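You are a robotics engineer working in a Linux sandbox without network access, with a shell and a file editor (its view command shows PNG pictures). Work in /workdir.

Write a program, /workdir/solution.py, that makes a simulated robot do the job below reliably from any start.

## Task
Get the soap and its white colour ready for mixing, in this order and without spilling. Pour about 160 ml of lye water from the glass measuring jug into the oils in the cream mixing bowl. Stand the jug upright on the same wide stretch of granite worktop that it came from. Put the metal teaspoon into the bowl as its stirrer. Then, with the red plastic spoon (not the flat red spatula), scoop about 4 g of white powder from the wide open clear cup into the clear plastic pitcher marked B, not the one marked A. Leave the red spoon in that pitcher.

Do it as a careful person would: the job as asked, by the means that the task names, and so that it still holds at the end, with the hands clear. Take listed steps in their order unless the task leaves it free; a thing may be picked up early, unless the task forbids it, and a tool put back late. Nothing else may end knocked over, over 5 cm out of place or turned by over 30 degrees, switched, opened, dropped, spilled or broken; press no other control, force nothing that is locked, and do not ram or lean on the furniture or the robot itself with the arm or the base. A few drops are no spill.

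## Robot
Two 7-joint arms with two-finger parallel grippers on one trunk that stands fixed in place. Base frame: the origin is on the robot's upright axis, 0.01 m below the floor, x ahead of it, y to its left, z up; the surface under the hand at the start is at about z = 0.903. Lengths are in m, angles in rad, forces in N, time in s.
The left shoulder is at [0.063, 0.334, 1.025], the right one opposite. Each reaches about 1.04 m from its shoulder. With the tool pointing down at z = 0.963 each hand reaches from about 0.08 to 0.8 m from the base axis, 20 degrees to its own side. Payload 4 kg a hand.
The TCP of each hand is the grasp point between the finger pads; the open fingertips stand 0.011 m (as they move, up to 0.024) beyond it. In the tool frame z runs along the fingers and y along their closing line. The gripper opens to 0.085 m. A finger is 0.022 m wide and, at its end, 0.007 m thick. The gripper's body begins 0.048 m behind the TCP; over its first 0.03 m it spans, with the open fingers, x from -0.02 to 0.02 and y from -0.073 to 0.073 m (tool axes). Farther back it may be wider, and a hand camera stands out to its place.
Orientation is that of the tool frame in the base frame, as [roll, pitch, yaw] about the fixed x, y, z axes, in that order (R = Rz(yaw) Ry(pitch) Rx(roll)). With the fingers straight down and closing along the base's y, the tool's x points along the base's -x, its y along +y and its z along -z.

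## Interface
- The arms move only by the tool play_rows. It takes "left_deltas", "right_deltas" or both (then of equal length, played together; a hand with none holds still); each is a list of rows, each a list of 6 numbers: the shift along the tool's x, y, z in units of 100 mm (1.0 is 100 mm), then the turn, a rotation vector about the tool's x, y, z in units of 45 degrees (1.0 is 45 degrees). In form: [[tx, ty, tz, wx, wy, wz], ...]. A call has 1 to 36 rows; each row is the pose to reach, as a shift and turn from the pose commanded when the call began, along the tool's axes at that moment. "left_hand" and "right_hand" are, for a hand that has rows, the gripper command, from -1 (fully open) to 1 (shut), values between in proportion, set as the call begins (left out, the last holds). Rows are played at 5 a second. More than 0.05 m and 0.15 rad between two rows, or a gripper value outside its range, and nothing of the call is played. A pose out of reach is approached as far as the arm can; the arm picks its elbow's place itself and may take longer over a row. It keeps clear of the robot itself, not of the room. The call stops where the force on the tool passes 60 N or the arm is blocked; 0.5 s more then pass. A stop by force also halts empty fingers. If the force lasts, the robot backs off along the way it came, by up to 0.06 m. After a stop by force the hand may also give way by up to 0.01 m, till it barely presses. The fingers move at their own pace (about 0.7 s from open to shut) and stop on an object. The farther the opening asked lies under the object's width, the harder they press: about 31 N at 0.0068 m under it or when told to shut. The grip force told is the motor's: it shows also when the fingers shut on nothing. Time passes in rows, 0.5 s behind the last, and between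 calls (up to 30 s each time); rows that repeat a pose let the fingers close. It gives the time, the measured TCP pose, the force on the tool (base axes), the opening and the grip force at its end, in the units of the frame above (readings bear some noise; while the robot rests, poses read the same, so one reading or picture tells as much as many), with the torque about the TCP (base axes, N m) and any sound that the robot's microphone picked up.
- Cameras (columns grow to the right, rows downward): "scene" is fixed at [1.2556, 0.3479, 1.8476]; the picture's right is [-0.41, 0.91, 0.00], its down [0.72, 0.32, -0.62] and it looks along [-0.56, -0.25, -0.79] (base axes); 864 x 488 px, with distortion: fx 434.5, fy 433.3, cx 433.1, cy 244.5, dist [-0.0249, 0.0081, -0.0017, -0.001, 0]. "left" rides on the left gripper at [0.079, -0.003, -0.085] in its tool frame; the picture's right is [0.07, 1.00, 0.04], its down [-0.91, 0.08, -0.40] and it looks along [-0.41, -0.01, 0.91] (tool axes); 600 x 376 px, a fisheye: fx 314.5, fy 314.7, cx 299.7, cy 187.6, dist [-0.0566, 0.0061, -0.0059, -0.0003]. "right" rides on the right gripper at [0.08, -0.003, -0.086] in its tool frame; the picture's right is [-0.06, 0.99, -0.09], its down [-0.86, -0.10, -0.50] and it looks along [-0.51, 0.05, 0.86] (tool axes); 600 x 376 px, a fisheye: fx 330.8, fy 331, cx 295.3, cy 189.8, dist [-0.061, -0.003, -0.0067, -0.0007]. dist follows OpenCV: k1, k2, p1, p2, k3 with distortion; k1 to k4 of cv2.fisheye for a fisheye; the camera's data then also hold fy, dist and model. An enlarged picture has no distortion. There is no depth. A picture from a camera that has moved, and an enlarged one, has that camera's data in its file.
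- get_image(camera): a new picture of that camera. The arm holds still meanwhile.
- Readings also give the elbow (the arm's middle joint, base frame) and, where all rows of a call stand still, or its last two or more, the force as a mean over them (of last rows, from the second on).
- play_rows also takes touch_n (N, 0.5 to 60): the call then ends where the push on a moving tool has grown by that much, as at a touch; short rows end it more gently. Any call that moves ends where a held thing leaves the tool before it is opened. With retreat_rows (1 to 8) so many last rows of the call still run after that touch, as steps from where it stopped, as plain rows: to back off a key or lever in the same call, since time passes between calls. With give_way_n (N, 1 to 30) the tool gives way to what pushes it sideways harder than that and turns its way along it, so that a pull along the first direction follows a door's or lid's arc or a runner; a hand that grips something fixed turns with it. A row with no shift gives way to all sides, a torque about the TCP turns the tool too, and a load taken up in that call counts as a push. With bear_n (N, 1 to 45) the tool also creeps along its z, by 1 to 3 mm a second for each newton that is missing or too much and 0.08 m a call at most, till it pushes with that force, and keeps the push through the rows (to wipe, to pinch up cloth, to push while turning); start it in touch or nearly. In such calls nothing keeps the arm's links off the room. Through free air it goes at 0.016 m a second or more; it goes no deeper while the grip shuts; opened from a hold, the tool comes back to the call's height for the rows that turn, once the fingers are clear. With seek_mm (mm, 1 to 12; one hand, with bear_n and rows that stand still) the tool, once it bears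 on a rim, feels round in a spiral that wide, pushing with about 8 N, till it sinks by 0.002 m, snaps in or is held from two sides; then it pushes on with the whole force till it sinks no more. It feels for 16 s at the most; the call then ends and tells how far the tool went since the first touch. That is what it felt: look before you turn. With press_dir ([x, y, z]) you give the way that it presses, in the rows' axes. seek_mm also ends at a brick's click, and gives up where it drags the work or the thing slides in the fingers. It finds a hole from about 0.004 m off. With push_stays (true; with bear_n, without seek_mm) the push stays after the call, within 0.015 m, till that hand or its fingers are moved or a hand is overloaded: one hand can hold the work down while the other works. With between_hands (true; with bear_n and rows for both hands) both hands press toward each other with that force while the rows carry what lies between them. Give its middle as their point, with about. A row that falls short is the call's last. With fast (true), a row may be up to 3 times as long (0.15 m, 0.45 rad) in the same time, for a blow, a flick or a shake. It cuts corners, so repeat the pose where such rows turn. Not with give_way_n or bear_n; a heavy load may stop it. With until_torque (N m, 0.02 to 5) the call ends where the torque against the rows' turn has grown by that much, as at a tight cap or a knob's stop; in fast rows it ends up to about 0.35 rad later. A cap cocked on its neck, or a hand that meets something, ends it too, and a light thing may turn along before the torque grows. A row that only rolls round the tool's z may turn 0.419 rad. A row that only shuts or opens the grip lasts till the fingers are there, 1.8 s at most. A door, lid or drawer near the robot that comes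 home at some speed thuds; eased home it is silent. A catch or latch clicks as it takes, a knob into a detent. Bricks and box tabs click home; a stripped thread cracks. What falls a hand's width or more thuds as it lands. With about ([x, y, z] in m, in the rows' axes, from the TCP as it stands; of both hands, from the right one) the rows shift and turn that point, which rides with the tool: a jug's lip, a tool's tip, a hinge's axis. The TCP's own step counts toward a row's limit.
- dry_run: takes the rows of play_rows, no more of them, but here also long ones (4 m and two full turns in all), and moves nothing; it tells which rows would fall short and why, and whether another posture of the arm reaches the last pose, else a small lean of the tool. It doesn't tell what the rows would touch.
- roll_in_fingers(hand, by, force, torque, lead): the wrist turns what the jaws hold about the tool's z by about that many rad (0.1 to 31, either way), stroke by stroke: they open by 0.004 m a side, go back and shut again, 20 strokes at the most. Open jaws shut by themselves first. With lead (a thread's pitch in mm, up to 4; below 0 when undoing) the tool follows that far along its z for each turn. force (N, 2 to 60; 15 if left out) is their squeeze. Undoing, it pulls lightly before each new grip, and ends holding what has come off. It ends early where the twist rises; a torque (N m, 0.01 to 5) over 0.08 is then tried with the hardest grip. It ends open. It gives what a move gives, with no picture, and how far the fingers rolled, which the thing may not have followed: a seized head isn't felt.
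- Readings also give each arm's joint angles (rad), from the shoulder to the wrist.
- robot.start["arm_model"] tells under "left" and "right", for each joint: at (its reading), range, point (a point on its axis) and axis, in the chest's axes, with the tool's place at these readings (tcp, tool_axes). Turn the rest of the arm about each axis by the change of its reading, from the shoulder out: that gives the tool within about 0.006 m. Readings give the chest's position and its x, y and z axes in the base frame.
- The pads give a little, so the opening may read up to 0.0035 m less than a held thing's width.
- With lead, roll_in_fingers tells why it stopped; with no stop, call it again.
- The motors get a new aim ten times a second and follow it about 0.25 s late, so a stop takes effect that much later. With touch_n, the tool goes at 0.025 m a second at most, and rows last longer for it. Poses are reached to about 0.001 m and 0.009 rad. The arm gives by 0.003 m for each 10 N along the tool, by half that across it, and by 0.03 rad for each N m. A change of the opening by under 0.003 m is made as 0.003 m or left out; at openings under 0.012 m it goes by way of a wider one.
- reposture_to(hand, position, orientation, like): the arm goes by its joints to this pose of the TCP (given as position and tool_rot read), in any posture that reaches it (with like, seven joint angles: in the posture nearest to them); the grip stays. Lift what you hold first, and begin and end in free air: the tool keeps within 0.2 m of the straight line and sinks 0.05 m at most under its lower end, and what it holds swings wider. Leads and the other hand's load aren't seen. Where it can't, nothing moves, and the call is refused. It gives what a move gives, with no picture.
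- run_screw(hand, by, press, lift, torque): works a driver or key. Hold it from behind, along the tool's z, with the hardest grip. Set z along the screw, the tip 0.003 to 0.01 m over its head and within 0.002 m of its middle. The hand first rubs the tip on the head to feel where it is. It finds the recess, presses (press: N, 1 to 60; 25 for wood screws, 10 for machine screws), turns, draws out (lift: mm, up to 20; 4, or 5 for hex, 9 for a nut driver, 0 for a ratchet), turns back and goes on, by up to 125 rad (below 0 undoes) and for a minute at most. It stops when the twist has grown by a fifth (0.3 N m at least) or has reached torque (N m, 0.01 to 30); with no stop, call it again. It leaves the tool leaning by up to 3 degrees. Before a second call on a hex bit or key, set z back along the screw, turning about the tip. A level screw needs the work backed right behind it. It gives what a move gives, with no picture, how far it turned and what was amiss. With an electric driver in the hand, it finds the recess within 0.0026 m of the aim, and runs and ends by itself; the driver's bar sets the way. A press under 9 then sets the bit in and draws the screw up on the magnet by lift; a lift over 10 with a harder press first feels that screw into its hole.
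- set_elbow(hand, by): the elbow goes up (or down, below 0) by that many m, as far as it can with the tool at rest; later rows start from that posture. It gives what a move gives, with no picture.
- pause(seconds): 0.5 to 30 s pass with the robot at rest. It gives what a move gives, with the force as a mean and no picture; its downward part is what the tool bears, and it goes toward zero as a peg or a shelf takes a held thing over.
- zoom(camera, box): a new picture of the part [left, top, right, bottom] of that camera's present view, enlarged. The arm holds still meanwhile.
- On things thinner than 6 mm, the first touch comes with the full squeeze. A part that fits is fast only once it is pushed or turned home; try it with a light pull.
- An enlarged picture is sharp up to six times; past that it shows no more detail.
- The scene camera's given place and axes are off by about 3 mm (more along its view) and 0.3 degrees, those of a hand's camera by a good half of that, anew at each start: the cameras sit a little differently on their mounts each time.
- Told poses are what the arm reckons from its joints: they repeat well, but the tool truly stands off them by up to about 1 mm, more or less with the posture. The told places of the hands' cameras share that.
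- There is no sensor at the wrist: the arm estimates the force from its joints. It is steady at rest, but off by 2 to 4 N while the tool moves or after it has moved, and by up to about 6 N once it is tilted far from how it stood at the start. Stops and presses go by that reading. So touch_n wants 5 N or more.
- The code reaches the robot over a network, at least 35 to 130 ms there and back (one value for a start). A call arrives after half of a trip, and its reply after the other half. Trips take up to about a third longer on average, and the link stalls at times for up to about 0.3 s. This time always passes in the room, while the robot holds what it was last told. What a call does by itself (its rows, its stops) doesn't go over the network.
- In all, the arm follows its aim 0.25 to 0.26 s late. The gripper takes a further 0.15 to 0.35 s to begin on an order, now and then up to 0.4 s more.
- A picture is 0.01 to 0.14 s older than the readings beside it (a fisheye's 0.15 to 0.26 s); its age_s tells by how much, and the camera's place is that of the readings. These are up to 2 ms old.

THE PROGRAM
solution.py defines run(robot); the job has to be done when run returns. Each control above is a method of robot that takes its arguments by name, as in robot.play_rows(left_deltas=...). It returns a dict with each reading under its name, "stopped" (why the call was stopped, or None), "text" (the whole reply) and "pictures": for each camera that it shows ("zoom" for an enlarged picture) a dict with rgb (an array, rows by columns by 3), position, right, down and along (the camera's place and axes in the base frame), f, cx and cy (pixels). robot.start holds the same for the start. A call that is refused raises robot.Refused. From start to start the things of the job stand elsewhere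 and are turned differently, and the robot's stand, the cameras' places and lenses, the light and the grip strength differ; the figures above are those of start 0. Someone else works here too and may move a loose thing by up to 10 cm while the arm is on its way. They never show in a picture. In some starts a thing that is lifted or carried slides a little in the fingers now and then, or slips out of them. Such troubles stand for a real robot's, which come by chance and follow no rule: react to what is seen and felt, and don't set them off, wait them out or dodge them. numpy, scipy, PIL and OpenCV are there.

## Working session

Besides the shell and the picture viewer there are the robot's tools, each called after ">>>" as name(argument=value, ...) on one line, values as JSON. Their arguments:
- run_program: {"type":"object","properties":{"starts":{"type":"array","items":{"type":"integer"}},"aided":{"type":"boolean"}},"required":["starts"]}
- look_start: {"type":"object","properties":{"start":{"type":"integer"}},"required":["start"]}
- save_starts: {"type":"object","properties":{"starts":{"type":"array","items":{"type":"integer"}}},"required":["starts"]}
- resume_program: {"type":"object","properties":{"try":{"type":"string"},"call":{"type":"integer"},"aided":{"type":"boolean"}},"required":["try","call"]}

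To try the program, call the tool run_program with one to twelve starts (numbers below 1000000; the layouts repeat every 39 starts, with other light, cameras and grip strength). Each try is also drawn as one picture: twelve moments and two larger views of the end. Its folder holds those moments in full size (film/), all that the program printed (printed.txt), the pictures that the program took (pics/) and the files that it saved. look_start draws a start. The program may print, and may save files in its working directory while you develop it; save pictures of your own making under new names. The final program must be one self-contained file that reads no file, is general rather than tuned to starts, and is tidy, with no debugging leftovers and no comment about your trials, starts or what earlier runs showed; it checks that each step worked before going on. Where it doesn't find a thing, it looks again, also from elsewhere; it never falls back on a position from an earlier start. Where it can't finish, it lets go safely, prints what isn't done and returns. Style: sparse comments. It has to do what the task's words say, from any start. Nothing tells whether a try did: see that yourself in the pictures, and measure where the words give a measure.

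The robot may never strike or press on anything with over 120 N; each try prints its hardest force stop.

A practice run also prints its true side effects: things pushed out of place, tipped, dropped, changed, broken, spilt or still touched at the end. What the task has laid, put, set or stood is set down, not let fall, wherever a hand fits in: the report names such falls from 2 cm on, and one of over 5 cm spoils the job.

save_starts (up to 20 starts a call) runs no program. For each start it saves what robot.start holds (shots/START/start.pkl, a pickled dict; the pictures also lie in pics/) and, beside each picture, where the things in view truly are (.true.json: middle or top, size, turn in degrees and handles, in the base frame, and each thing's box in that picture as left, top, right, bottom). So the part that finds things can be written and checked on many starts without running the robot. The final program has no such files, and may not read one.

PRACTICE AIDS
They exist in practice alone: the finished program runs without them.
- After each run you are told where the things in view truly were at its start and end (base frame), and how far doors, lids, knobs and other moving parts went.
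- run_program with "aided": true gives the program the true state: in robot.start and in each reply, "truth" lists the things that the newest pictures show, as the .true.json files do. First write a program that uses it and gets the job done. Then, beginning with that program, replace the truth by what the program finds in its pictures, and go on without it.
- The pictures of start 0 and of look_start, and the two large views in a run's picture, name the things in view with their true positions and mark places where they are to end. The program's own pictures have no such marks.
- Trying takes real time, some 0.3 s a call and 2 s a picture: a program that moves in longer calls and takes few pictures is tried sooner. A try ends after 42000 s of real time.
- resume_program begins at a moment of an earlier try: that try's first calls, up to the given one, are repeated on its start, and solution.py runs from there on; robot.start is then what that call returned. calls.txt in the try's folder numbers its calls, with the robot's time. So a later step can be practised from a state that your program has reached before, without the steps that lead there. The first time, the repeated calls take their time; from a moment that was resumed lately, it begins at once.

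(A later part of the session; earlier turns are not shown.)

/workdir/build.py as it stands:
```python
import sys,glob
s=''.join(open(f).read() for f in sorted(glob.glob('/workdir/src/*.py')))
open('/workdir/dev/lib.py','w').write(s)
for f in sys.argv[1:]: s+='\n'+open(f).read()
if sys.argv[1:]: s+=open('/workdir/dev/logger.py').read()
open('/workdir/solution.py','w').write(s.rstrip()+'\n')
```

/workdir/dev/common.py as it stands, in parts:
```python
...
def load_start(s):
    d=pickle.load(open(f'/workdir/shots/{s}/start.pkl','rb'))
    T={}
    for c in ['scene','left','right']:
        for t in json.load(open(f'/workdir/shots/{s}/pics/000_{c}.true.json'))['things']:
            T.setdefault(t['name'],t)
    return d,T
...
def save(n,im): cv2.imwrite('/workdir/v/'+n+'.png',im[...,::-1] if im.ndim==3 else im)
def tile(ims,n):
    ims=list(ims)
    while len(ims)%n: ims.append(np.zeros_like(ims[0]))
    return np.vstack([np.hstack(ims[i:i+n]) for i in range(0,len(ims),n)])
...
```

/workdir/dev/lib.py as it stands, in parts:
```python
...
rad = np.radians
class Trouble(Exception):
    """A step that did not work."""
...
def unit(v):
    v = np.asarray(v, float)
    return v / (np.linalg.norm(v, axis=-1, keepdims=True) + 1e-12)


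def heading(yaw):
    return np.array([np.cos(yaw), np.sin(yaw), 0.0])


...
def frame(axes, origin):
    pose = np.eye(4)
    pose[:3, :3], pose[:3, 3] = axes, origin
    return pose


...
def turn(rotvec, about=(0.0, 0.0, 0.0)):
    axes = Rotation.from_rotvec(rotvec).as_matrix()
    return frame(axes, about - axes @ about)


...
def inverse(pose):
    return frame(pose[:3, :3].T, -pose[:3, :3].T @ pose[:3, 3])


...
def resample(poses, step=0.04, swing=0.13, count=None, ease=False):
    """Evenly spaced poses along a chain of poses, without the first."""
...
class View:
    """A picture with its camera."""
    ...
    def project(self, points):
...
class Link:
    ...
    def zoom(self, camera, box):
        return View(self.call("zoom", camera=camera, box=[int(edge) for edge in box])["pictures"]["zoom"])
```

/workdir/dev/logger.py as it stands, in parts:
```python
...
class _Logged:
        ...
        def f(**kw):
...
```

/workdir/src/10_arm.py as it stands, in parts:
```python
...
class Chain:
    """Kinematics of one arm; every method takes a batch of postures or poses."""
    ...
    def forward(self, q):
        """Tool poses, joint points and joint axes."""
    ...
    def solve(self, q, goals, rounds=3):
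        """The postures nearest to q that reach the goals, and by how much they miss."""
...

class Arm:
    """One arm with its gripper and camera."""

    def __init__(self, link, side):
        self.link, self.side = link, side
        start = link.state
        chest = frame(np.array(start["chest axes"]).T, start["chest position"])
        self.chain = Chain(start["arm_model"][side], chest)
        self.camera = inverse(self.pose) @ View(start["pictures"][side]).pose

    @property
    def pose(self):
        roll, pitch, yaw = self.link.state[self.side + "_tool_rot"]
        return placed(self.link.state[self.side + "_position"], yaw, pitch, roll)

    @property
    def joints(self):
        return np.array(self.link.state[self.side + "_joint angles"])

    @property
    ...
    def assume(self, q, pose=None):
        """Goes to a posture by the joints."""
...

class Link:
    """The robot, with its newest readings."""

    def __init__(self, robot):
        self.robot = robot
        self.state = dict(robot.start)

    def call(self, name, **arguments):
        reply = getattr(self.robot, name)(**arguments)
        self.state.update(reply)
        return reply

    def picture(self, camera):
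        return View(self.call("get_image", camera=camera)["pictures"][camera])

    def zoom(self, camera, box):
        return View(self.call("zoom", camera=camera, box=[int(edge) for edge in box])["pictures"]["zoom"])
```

```bash
cd /workdir/dev; for D in $(ls -d ../runs/* | tail -2); do cat $D/out.txt | cut -c1-125; awk '$4>3' $D/times.txt | paste - - -; done
```

```text
look 0.68 [ 0.3795  0.0546  0.008   1.3662 -0.3215  1.3601 -2.5986] [ 0.1315 -0.0036  0.144   0.0038 -0.0135  0.0029  0.0176]
look 0.28 [-0.6893  0.3884  0.0027  1.1261 -0.4474  1.8595  2.0186] [ 0.0033 -0.0014  0.0063  0.0009 -0.0016  0.0015  0.0024]
plan 34 0.6 0.38 [-1.5017  0.4782 -1.387   1.6462  0.3679  1.328   2.4375] [ 0.6864  0.3396 -0.1216  1.8958  1.7869  0.7499 -
yaw -170.0
shut t 30.8 [0.427, -0.442, 0.945] -34.0 tilt 0 [0.893, 0.996] open 0.0044 67.9 F [-0.7 -0.9 -0.1] [0.0, -0.06, -0.09] 
     inhand [-26.  -2.  52.] [-101.   -3.   61.] nominal tilt 0.0 [-1.414  0.543 -1.293  1.798  0.45   1.133  2.358]
up t 34.4 [0.426, -0.442, 1.082] -34.0 tilt 1 [1.029, 1.135] open 0.0044 68.3 F [-0.4 -0.4 -6.9] [-0.27, 0.18, -0.2] 
     inhand [-27.  -1.  51.] [-101.   -2.   60.] nominal tilt 0.3 [-1.459  0.435 -1.405  1.443  0.323  1.532  2.449]
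over t 40.0 [0.694, -0.091, 1.111] -170.0 tilt 25 [1.027, 1.194] open 0.0044 68.2 F [ 0.2 -0.8 -7.1] [0.39, 0.13, -0.14] 
     inhand [-25.   0.  51.] [-98.  -2.  61.] nominal tilt 25.6 [ 0.435  0.648 -0.365  0.777  0.541  1.443 -0.719]
tilt 38 t 42.3 [0.692, -0.093, 1.111] -169.0 tilt 37 [1.019, 1.204] open 0.0044 68.2 F [-0.5 -1.4 -7.4] [0.65, 0.1, -0.18] 
     inhand [-24.   0.  51.] [-98.  -1.  61.] nominal tilt 37.5 [ 0.449  0.482 -0.318  1.175  0.66   1.086 -0.932]
tilt 61 t 46.8 [0.679, -0.094, 1.114] -169.0 tilt 61 [1.016, 1.213] open 0.0044 68.0 F [-0.4 -0.9 -6.5] [0.37, -0.02, -0.19] 
     inhand [-24.   1.  52.] [-99.  -1.  61.] nominal tilt 61.0 [ 0.688  0.33  -0.07   1.735  1.361  0.651 -1.812]
tilt 25 t 51.7 [0.693, -0.092, 1.108] -169.0 tilt 25 [1.026, 1.191] open 0.0044 68.3 F [-1.5 -0.9 -5.5] [0.31, -0.09, -0.09] 
     inhand [-24.   0.  51.] [-98.  -2.  60.] nominal tilt 25.2 [ 0.436  0.654 -0.374  0.773  0.555  1.454 -0.716]
down t 74.2 [0.427, -0.441, 0.945] -34.0 tilt 0 [0.893, 0.996] open 0.0044 67.5 F [-1.4 -0.5 -2.9] [-0.14, 0.01, -0.03] 
     inhand [-27.  -1.  52.] [-100.   -3.   61.] nominal tilt 0.4 [-1.415  0.532 -1.279  1.801  0.431  1.122  2.377]
look 0.45 [-0.7537  0.1782  0.0051  1.414  -0.494   1.5894  1.6584] [-0.0263 -0.0002 -0.0311  0.      0.005  -0.0044 -0.0054]
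3 reposture_to real 10.2 sim 15.3	11 reposture_to real 3.5 sim 24.1	15 play_rows real 5.0 sim 34.4
17 play_rows real 56.7 sim 40.0	20 play_rows real 37.7 sim 42.3	21 play_rows real 195.3 sim 46.8
22 zoom real 6.2 sim None	23 pause real 70.7 sim 47.9	24 zoom real 4.8 sim None
25 pause real 71.9 sim 49.0	26 zoom real 4.8 sim None	27 get_image real 5.8 sim None
28 play_rows real 132.7 sim 51.7	29 pause real 38.2 sim 53.8	42 play_rows real 8.5 sim 70.2
43 play_rows real 6.6 sim 74.2	47 reposture_to real 3.5 sim 82.1	
look 0.52 [-0.3264 -0.0498  0.0146  2.3134 -1.5229  1.1877  2.141 ] [ 0.1204 -0.0022  0.1164  0.0026  0.0029 -0.0057 -0.001 ]
look 0.19 [-0.545   0.2294  0.005   1.2757 -0.3212  1.887   2.3634] [ 0.013   0.0006  0.016  -0.0037  0.0002  0.005   0.0046]
plan 0 0.0 0.15 [0.1334 0.1153 0.0078 1.7255 0.1293 1.36   2.6885] [ 1.4724  0.7475  1.0781  1.6125  0.7222  0.8598 -1.806 ]
yaw -227.00000000000003
shut t 18.7 [0.352, -0.378, 0.947] -18.0 tilt 0 [0.895, 0.999] open 0.006 89.4 F [-0.2  0.8 -0.4] [-0.1, -0.1, -0.05] 
     inhand [-26.   1.  52.] [-100.    1.   62.] nominal tilt 0.3 [ 0.08   0.173 -0.021  1.895  0.141  1.136  2.681]
up t 22.6 [0.353, -0.378, 1.085] -18.0 tilt 0 [1.032, 1.138] open 0.006 90.3 F [-0.5  0.9 -8.1] [0.14, -0.19, -0.12] 
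     inhand [-26.   1.  52.] [-100.    2.   61.] nominal tilt 0.0 [ 0.077  0.08  -0.03   1.543  0.131  1.573  2.735]
over t 29.9 [0.691, -0.159, 1.111] 133.0 tilt 24 [1.028, 1.194] open 0.006 90.0 F [ 1.   1.4 -8.1] [-0.52, 0.5, -0.3] 
     inhand [-25.   1.  52.] [-99.   2.  61.] nominal tilt 24.9 [ 0.899  0.536  0.833  1.086 -0.096  1.325 -0.99 ]
tilt 38 t 32.1 [0.691, -0.158, 1.115] 132.0 tilt 38 [1.021, 1.208] open 0.006 89.9 F [ 2.2  0.7 -7. ] [-0.06, 0.62, -0.3] 
     inhand [-25.   1.  52.] [-99.   1.  61.] nominal tilt 38.1 [ 1.14   0.529  0.951  1.295  0.122  1.089 -1.162]
tilt 58 t 36.1 [0.684, -0.15, 1.117] 132.0 tilt 58 [1.017, 1.216] open 0.006 90.0 F [ 1.8  0.2 -5.3] [-0.05, 0.74, -0.52] 
     inhand [-25.   1.  52.] [-99.   2.  61.] nominal tilt 58.0 [ 1.433  0.695  1.182  1.515  0.363  0.864 -1.436]
tilt 25 t 40.7 [0.691, -0.158, 1.112] 132.0 tilt 25 [1.029, 1.195] open 0.006 90.3 F [-0.1  1.1 -5.9] [-0.06, 0.15, -0.2] 
     inhand [-24.   1.  52.] [-99.   1.  61.] nominal tilt 25.3 [ 0.916  0.525  0.841  1.11  -0.091  1.293 -1.   ]
down t 64.6 [0.356, -0.375, 0.948] -27.0 tilt 3 [0.891, 1.004] open 0.0045 87.9 F [-0.9  0.5  3.9] [0.2, 0.08, -0.2] 
     inhand [-25.   5.  49.] [-99.  18.  55.] nominal tilt 0.7 [ 0.028  0.176 -0.098  1.881  0.169  1.154  2.651]
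look 0.26 [-0.5775  0.1994  0.0055  1.3143 -0.3407  1.85    2.2781] [ 0.0415 -0.0004  0.0535 -0.0003 -0.0083  0.004   0.0119]
3 reposture_to real 3.8 sim 5.4	15 play_rows real 5.1 sim 22.6	17 play_rows real 65.6 sim 29.9
20 play_rows real 32.7 sim 32.1	21 play_rows real 190.0 sim 36.1	22 zoom real 4.9 sim None
23 pause real 67.1 sim 37.2	24 zoom real 3.1 sim None	25 pause real 71.7 sim 38.2
26 zoom real 3.9 sim None	27 get_image real 4.7 sim None	28 play_rows real 119.2 sim 40.7
29 pause real 3.5 sim 42.7	33 pause real 3.1 sim 46.9	42 play_rows real 12.0 sim 60.7
43 play_rows real 6.8 sim 64.6	44 play_rows real 3.9 sim 67.8	
```

```bash
cd /workdir
cd dev; python3 -c "
from common import *
o=[]
for D in ['012_start27','012_start15']:
    fs=sorted(glob.glob(f'../runs/{D}/pics/*zoom.png'));print([f[-12:-9] for f in fs])
    a=[cv2.imread(f)[...,::-1] for f in fs]
    s=[cv2.resize(i[:,189:675],(300,300),interpolation=cv2.INTER_AREA) for i in a if i.shape[1]!=600]
    a=[cv2.resize(i,(300,300),interpolation=cv2.INTER_AREA) for i in a if i.shape[1]==600]
    o+=[a[1],a[2],a[3],a[4],a[5],a[6],a[10],a[-1],s[-2],s[-1]]
save('b',tile(o,5))
"
```

```text
['001', '002', '006', '009', '010', '011', '027', '029', '031', '036', '038', '040', '043', '045', '047', '055', '058', '059', '060']
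['001', '002', '006', '009', '010', '011', '027', '029', '031', '036', '038', '040', '043', '045', '047', '055', '059', '060', '061']
```

View /workdir/v/b.png

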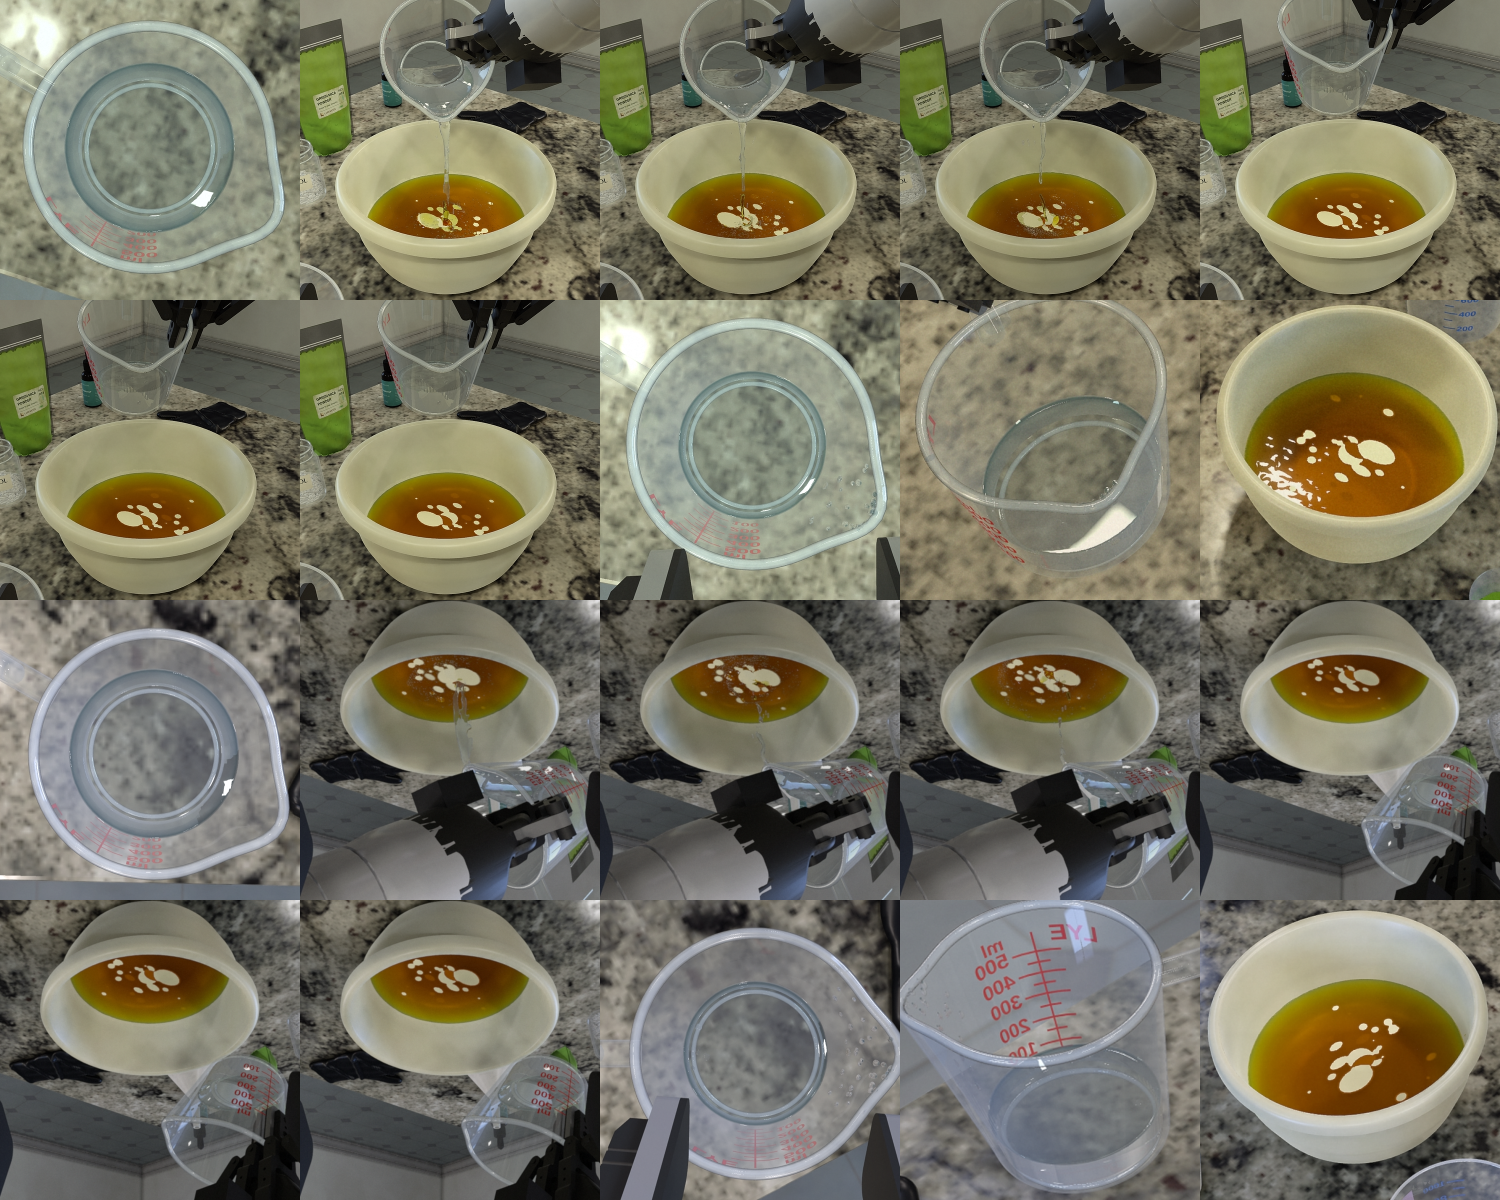

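```bash
cd /workdir; df -h . | tail -1; python3 - <<'E'
s=open('src/10_arm.py').read()
a=s.index("class Arm:");b=s.index("    @property\n    def pose")
s=s[:a]+'''def hand_balls(opening):
    """Balls (x, y, z, radius in the tool frame) that cover the wrist, the gripper and its camera."""
    balls = [(0, 0, z, 0.047) for z in (-0.31, -0.25, -0.19, -0.135)]
    balls += [(0, 0, -0.088, 0.04), (0.08, 0, -0.097, 0.032), (-0.05, 0, -0.1, 0.03)]
    for side in (-1, 1):
        balls += [(0.056, side * 0.025, -0.17, 0.03), (0, side * 0.045, -0.068, 0.026),
                  (0, side * (opening / 2 + 0.015), -0.028, 0.02), (0, side * (opening / 2 + 0.003), 0.007, 0.014)]
    return np.array(balls)


def gaps(centres, radii, others, other_radii):
    """Smallest gap between two sets of balls, for each of a batch."""
    squares = ((centres ** 2).sum(-1)[..., None] + (others ** 2).sum(-1)[..., None, :]
               - 2 * centres @ np.swapaxes(others, -1, -2))
    return (np.sqrt(np.maximum(squares, 0)) - radii[:, None] - other_radii).min(axis=(-1, -2))


class Arm:
    """One arm with its gripper and camera."""

    def __init__(self, link, side, world=None):
        self.link, self.side, self.world = link, side, world
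        start = link.state
        chest = frame(np.array(start["chest axes"]).T, start["chest position"])
        self.chain = Chain(start["arm_model"][side], chest)
        self.camera = inverse(self.pose) @ View(start["pictures"][side]).pose
        self.mirror = np.array([1, np.sign(self.chain.shoulder[1]), 1])
        self.other = None
        self.load = np.zeros((0, 4))
        self.random = np.random.default_rng(0)
        mast = [(0, 0, z, 0.04) for z in np.arange(0.9, 1.75, 0.05)]
        feet = [(*self.chain.shoulder * [1, y, 1] - z * Z, 0.06) for y in (-1, 1) for z in (0, 0.06, 0.12)]
        self.trunk = np.array(mast + feet)

'''+s[b:]
a=s.index("\n\nclass Link")
s=s[:a]+'''
    def balls(self, q, opening=None, load=None):
        """Centres and radii of balls that cover the arm: five on the upper arm, four on the forearm, then the rest."""
        poses, points, _ = self.chain.forward(q)
        hand = np.vstack([hand_balls(self.opening if opening is None else opening),
                          self.load if load is None else load])
        upper, fore = np.linspace(0.2, 1, 5)[:, None], np.linspace(0.2, 0.8, 4)[:, None]
        centres = np.concatenate([points[:, 1:2] * (1 - upper) + points[:, 3:4] * upper,
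                                  points[:, 3:4] * (1 - fore) + points[:, 5:6] * fore,
                                  hand[:, :3] @ poses[:, :3, :3].transpose(0, 2, 1) + poses[:, None, :3, 3]], axis=1)
        return centres, np.r_[[0.058] * 5, [0.052] * 4, hand[:, 3]]

    def room(self, q, opening=None, load=None, skip=(), alone=False):
        """Clearance of the postures from the things around and from the robot itself."""
        centres, radii = self.balls(q, opening, load)
        room = self.world.clearance(centres[:, 3:], radii[3:], skip).min(axis=1)
        own = np.minimum(gaps(centres[:, 3:], radii[3:], self.trunk[:, :3], self.trunk[:, 3]),
                         gaps(centres[:, 11:], radii[11:], centres[:, :4], radii[:4]))
        if not alone:
            own = np.minimum(own, gaps(centres, radii, *self.other.balls(self.other.joints[None])) - 0.01)
        return np.minimum(room, own - 0.01)

    def rate(self, routes, steps=24, here=False, **body):
        """For each chain of tool poses: its merit (below 0 if it can't be done) and the posture to begin it in."""
        paths = np.array([[route[0]] + (resample(route, count=steps) if len(route) > 1 else []) for route in routes])
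        if here:
            index, swivel = np.arange(len(paths)), np.zeros(len(paths))
            first = np.tile(self.joints, (len(paths), 1))
        else:
            index, swivel, flip = np.reshape(np.meshgrid(range(len(paths)), [-0.6, 0, 0.6], [1, -1]), (3, -1))
            index = index.astype(int)
            first = self.chain.postures(paths[index, 0], swivel, flip)[0]
        q, live = first.copy(), np.arange(len(first))
        slack, room = np.full(len(q), 0.4), np.full(len(q), 0.04)
        for goals in paths.transpose(1, 0, 2, 3):
            if len(live):
                q[live], miss = self.chain.solve(q[live], goals[index[live]])
                slack[live] = np.minimum(slack[live], np.where(miss < 0.003, self.chain.slack(q[live]), -1))
                live = live[slack[live] > 0.03]
            if len(live):
                room[live] = np.minimum(room[live], self.room(q[live], **body))
                live = live[room[live] > 0]
        score = np.sqrt(slack[live] / 0.4) * np.sqrt(room[live] / 0.04) * (1 - 0.25 * np.abs(swivel[live]))
        score *= 1 - 0.015 * np.abs(first[live] - self.joints).sum(axis=1)
        merit, postures = np.full(len(paths), -1.0), np.zeros((len(paths), 7))
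        for k in np.argsort(score):
            merit[index[live[k]]], postures[index[live[k]]] = score[k], first[live[k]]
        return merit, postures

    def way_to(self, goal):
        """Postures that lead to the goal through free space (two random trees that grow together)."""
        start = self.joints
        ends = np.minimum(self.room(np.array([start, goal])) - 0.004, 0.03)

        def free_until(a, b):
            line = np.linspace(a, b, int(np.abs(b - a).max() / 0.04) + 2)
            need = np.minimum(ends[0] + 0.1 * np.abs(line - start).max(axis=1),
                              ends[1] + 0.1 * np.abs(line - goal).max(axis=1))
            blocked = np.flatnonzero(self.room(line) < np.minimum(need, 0.03))
            return (line[max(blocked[0] - 2, 0)], False) if len(blocked) else (b, True)

        def grow(tree, target):
            branch = min(tree, key=lambda path: np.abs(path[-1] - target).sum())
            reached, done = free_until(branch[-1], target)
            tree.append(branch + [reached])
            return done

        trees = [[start]], [[goal]]
        for i in range(600):
            if i:
                middle = start + (goal - start) * self.random.choice([0, 0.5, 1])
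                target = middle + self.random.normal(0, min(0.3 + 0.01 * i, 1.0), 7)
                grow(trees[i % 2], np.clip(target, self.chain.low + 0.25, self.chain.high - 0.1))
            if grow(trees[1 - i % 2], trees[i % 2][-1][-1]):
                path = trees[0][-1] + trees[1][-1][-2::-1]
                way, k = [start], 0
                while k < len(path) - 1:
                    k = next(j for j in range(len(path) - 1, k, -1) if j == k + 1 or free_until(path[k], path[j])[1])
                    way.append(path[k])
                return way
        raise Trouble(f"the {self.side} arm finds no free way")

    def travel(self, goal, pose=None):
        """Takes the arm to a posture, in short legs so that it keeps to the planned way."""
        way = self.way_to(goal)
        legs = [q for a, b in zip(way, way[1:])
                for q in np.linspace(a, b, int(np.max(np.abs(b - a) / [0.8, 0.8, 0.8, 0.8, 1, 1, 2])) + 2)[1:]]
        for q in legs:
            try:
                stopped = self.assume(q, pose if q is legs[-1] else None)
            except self.link.robot.Refused as refusal:
                stopped = refusal
            if stopped:
                raise Trouble(f"the {self.side} arm did not get through: {stopped}")
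'''+s[a:]
open('src/10_arm.py','w').write(s)
E
cat > src/08_world.py <<'E'
class World:
    def __init__(self, top):
        self.top = top

    def clearance(self, centres, radii, skip=()):
        over = centres[..., 2] - self.top - 0.26
        return np.maximum(over, 0.1 - centres[..., 0]) - radii


E
cat > exp/e5.py <<'E'
def aim(arm, eyes, target):
    poses=[]
    for eye in eyes:
        a=unit(target-eye);r=unit(np.cross(Z,a)+1e-6*Y)
        cam=frame(np.array([r,np.cross(a,r),a]).T,eye)
        poses+=[cam@turn(Z*x)@inverse(arm.camera) for x in np.arange(12)*np.pi/6]
    return poses
STATIONS=[((0.27,0.40),(0.36,0.36),20),((0.55,0.42),(0.55,0.32),-20),((0.62,0.12),(0.60,0.10),-60),((0.30,0.10),(0.33,0.10),-100)]
def run(robot):
    link=Link(robot);W=World(0.91);L,R=Arm(link,'left',W),Arm(link,'right',W);L.other=R;R.other=L
    sc=View(robot.start['pictures']['scene'])
    def station(arm,eye,tg,yaw):
        eye=np.r_[eye,1.38]*arm.mirror;tg=np.r_[tg,0.9]*arm.mirror
        poses=aim(arm,[eye],tg)
        m,q=arm.rate([[p] for p in poses])
        pref=np.array([p[:3,0]@(heading(rad(yaw))*arm.mirror) for p in poses])
        k=np.argmax(np.where(m>0,m+2*pref,-9));print(arm.side,eye,m[k].round(2),pref[k].round(2),q[k])
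        arm.travel(q[k],poses[k])
        link.picture(arm.side);link.zoom(arm.side,[30,0,310,280]);link.zoom(arm.side,[290,0,570,280])
    station(L,*STATIONS[0])
    for k in (3,2,1,0): station(R,*STATIONS[k])
    uv=sc.project([[x,y,z] for x in (0.12,0.88) for y in (-0.58,0.48) for z in (0.9,1.03)])
    lo=np.maximum(uv.min(0),0);hi=np.minimum(uv.max(0),sc.size)
    w=864*0.0008*sc.focal[0]/np.linalg.norm(sc.eye-[0.45,0,0.9]);size=np.array([w,w*486/864])
    n=np.ceil((hi-lo-size)/(size*0.97)).astype(int)+1;print(n)
    for x in np.linspace(lo[0],hi[0]-size[0],n[0]):
        for y in np.linspace(lo[1],hi[1]-size[1],n[1]): link.zoom('scene',[x,y,x+size[0],y+size[1]])
    for k in (1,2,3): station(L,*STATIONS[k])
    print('ok')
E
python3 build.py exp/e5.py
```

```text
/dev/vda        252G  1.8G   80G   3% /
```

>>> run_program(starts=[7,16], aided=true)

```text
start 7: the program ran to its end; ended at 32 s after 44 calls; force stops 0; side effects: none; picture: runs/013_start7/film.png
truly, at the start (base frame, m): glass measuring jug middle [0.32, -0.237, 0.951], turned -10.0 degrees; mixing bowl middle [0.614, -0.006, 0.96], turned 173.0 degrees; teaspoon middle [0.371, 0.277, 0.906], turned -98.0 degrees; plastic spoon middle [0.246, -0.001, 0.902], turned -97.0 degrees; clear powder cup middle [0.377, 0.131, 0.938], turned -70.0 degrees; plastic pitcher middle [0.651, 0.199, 0.968], turned 9.0 degrees; kitchen roll middle [0.486, -0.341, 1.012], turned -10.0 degrees; washing-up liquid pump middle [0.502, 0.448, 1.068], slid to -0.0 (shut 0.0, open 0.013); washing-up liquid bottle middle [0.498, 0.438, 0.969], turned 158.0 degrees
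truly, at the end (base frame, m): glass measuring jug middle [0.32, -0.237, 0.951], turned -10.0 degrees; mixing bowl middle [0.614, -0.006, 0.96], turned 173.0 degrees; granite worktop top [0.643, -0.039, 0.899], turned 173.0 degrees; teaspoon middle [0.371, 0.277, 0.906], turned -98.0 degrees; plastic spoon middle [0.246, -0.001, 0.902], turned -97.0 degrees; clear powder cup middle [0.377, 0.131, 0.938], turned -70.0 degrees; plastic pitcher middle [0.651, 0.199, 0.968], turned 9.0 degrees; kitchen roll middle [0.486, -0.341, 1.012], turned -10.0 degrees; washing-up liquid pump middle [0.502, 0.448, 1.068], slid to -0.0 (shut 0.0, open 0.013)
truly, parts that move: washing-up liquid pump slides from 0 (shut) to 13 (open) mm: -0 at the start, -0 to -0 on the way, -0 at the end
real 51 s | ok

start 16: the program ran to its end; ended at 41 s after 43 calls; force stops 0; side effects: none; picture: runs/013_start16/film.png
truly, at the start (base frame, m): glass measuring jug middle [0.21, -0.384, 0.957], turned 147.0 degrees; mixing bowl middle [0.457, 0.015, 0.965], turned 173.0 degrees; granite worktop top [0.589, -0.089, 0.905], turned 175.0 degrees; teaspoon middle [0.279, 0.346, 0.911], turned -71.0 degrees; plastic spoon middle [0.229, -0.068, 0.907], turned 9.0 degrees; clear powder cup middle [0.236, 0.061, 0.943], turned 5.0 degrees; plastic pitcher middle [0.655, 0.165, 0.974], turned 84.0 degrees; kitchen roll middle [0.429, -0.411, 1.018], turned -23.0 degrees; tub lid middle [0.362, 0.537, 1.017], turned -8.0 degrees
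truly, at the end (base frame, m): glass measuring jug middle [0.21, -0.384, 0.957], turned 147.0 degrees; mixing bowl middle [0.457, 0.015, 0.965], turned 173.0 degrees; granite worktop top [0.589, -0.089, 0.905], turned 175.0 degrees; teaspoon middle [0.279, 0.346, 0.911], turned -71.0 degrees; plastic spoon middle [0.229, -0.068, 0.907], turned 9.0 degrees; clear powder cup middle [0.236, 0.061, 0.943], turned 5.0 degrees; plastic pitcher middle [0.655, 0.165, 0.974], turned 84.0 degrees; kitchen roll middle [0.429, -0.411, 1.018], turned -23.0 degrees
real 61 s | ok
```

```bash
cd /workdir/dev; cat ../runs/013_start7/out.txt; python3 -c "
from common import *
from lib import *
fs=[f for f in sorted(glob.glob('../runs/013_start7/pics/*.png')) if 'zoom' not in f and '000' not in f]
ims=[cv2.resize(cv2.imread(f)[...,::-1],(450,282),interpolation=cv2.INTER_AREA) for f in fs]
d,T=load_start(2)
class Rb: start=d
v=View(d['pictures']['scene']);im=cv2.resize(v.rgb,None,fx=1.4,fy=1.4)
for s in ('left','right'):
    a=Arm(Link(Rb),s);c,r=a.balls(a.joints[None])
    for p,rr in zip(c[0],r): cv2.circle(im,tuple((v.project(p)*1.4).astype(int)),int(1.4*rr*v.focal[0]/((p-v.eye)@v.pose[:3,2])),(0,255,0),1)
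save('b',tile(ims+[im[:282,200:650]],3))
"
```

```text
left [0.27 0.4  1.38] 0.78 0.83 [-0.5436 -0.6004  0.1083  1.6693 -0.283   1.5722  0.3624]
right [ 0.3  -0.1   1.38] 0.66 0.93 [ 0.2908 -0.0574  0.0127  1.244  -0.3723  1.8543  1.2533]
right [ 0.62 -0.12  1.38] 0.5 0.91 [ 0.1474  0.5619 -0.001   0.4049 -0.3509  1.9336  0.5331]
right [ 0.55 -0.42  1.38] 0.9 0.87 [-0.4329  0.1793  0.0056  1.0241 -0.4112  1.6969  0.3699]
right [ 0.27 -0.4   1.38] 0.96 0.85 [-0.2612 -0.5824  0.0217  1.6162 -0.0606  1.5793 -0.3194]
[3 3]
left [0.55 0.42 1.38] 0.88 0.88 [-0.521   0.2121  0.0048  1.0345 -0.5258  1.7096  0.8025]
left [0.62 0.12 1.38] 0.91 0.85 [ 0.2155  0.4067  0.0001  0.6901 -0.2422  1.6901  0.4027]
left [0.3  0.1  1.38] 0.88 0.89 [ 0.3022 -0.1753  0.0164  1.3773 -0.3774  1.7102  1.1195]
ok
```

View /workdir/v/b.png

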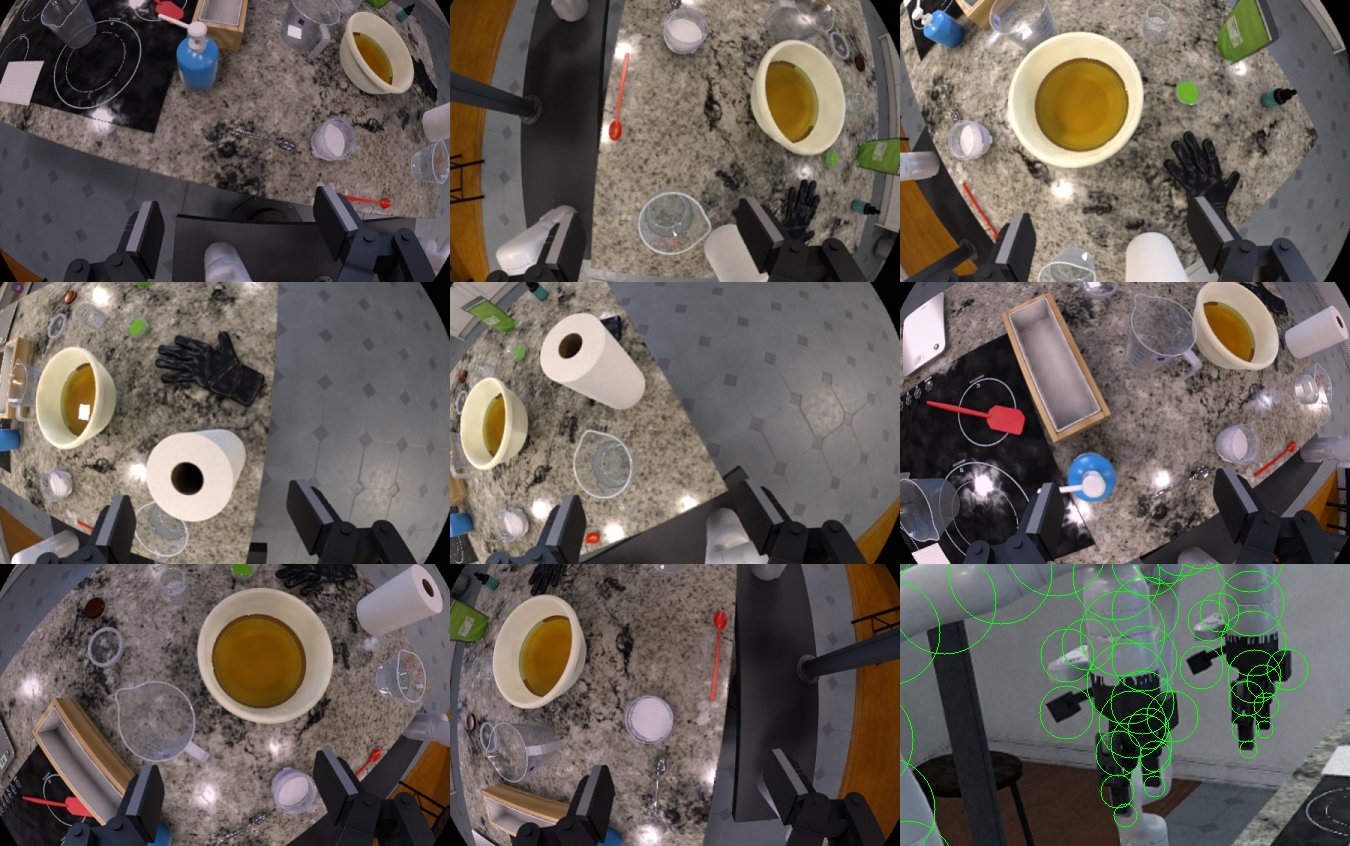

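```bash
cd /workdir; sed -i 's/((0.27,0.40),(0.36,0.36),20),((0.55,0.42),(0.55,0.32),-20)/((0.27,0.42),(0.31,0.27),0),((0.56,0.44),(0.52,0.24),-20)/' exp/e5.py; python3 build.py exp/e5.py
```

```text
(no output)
```

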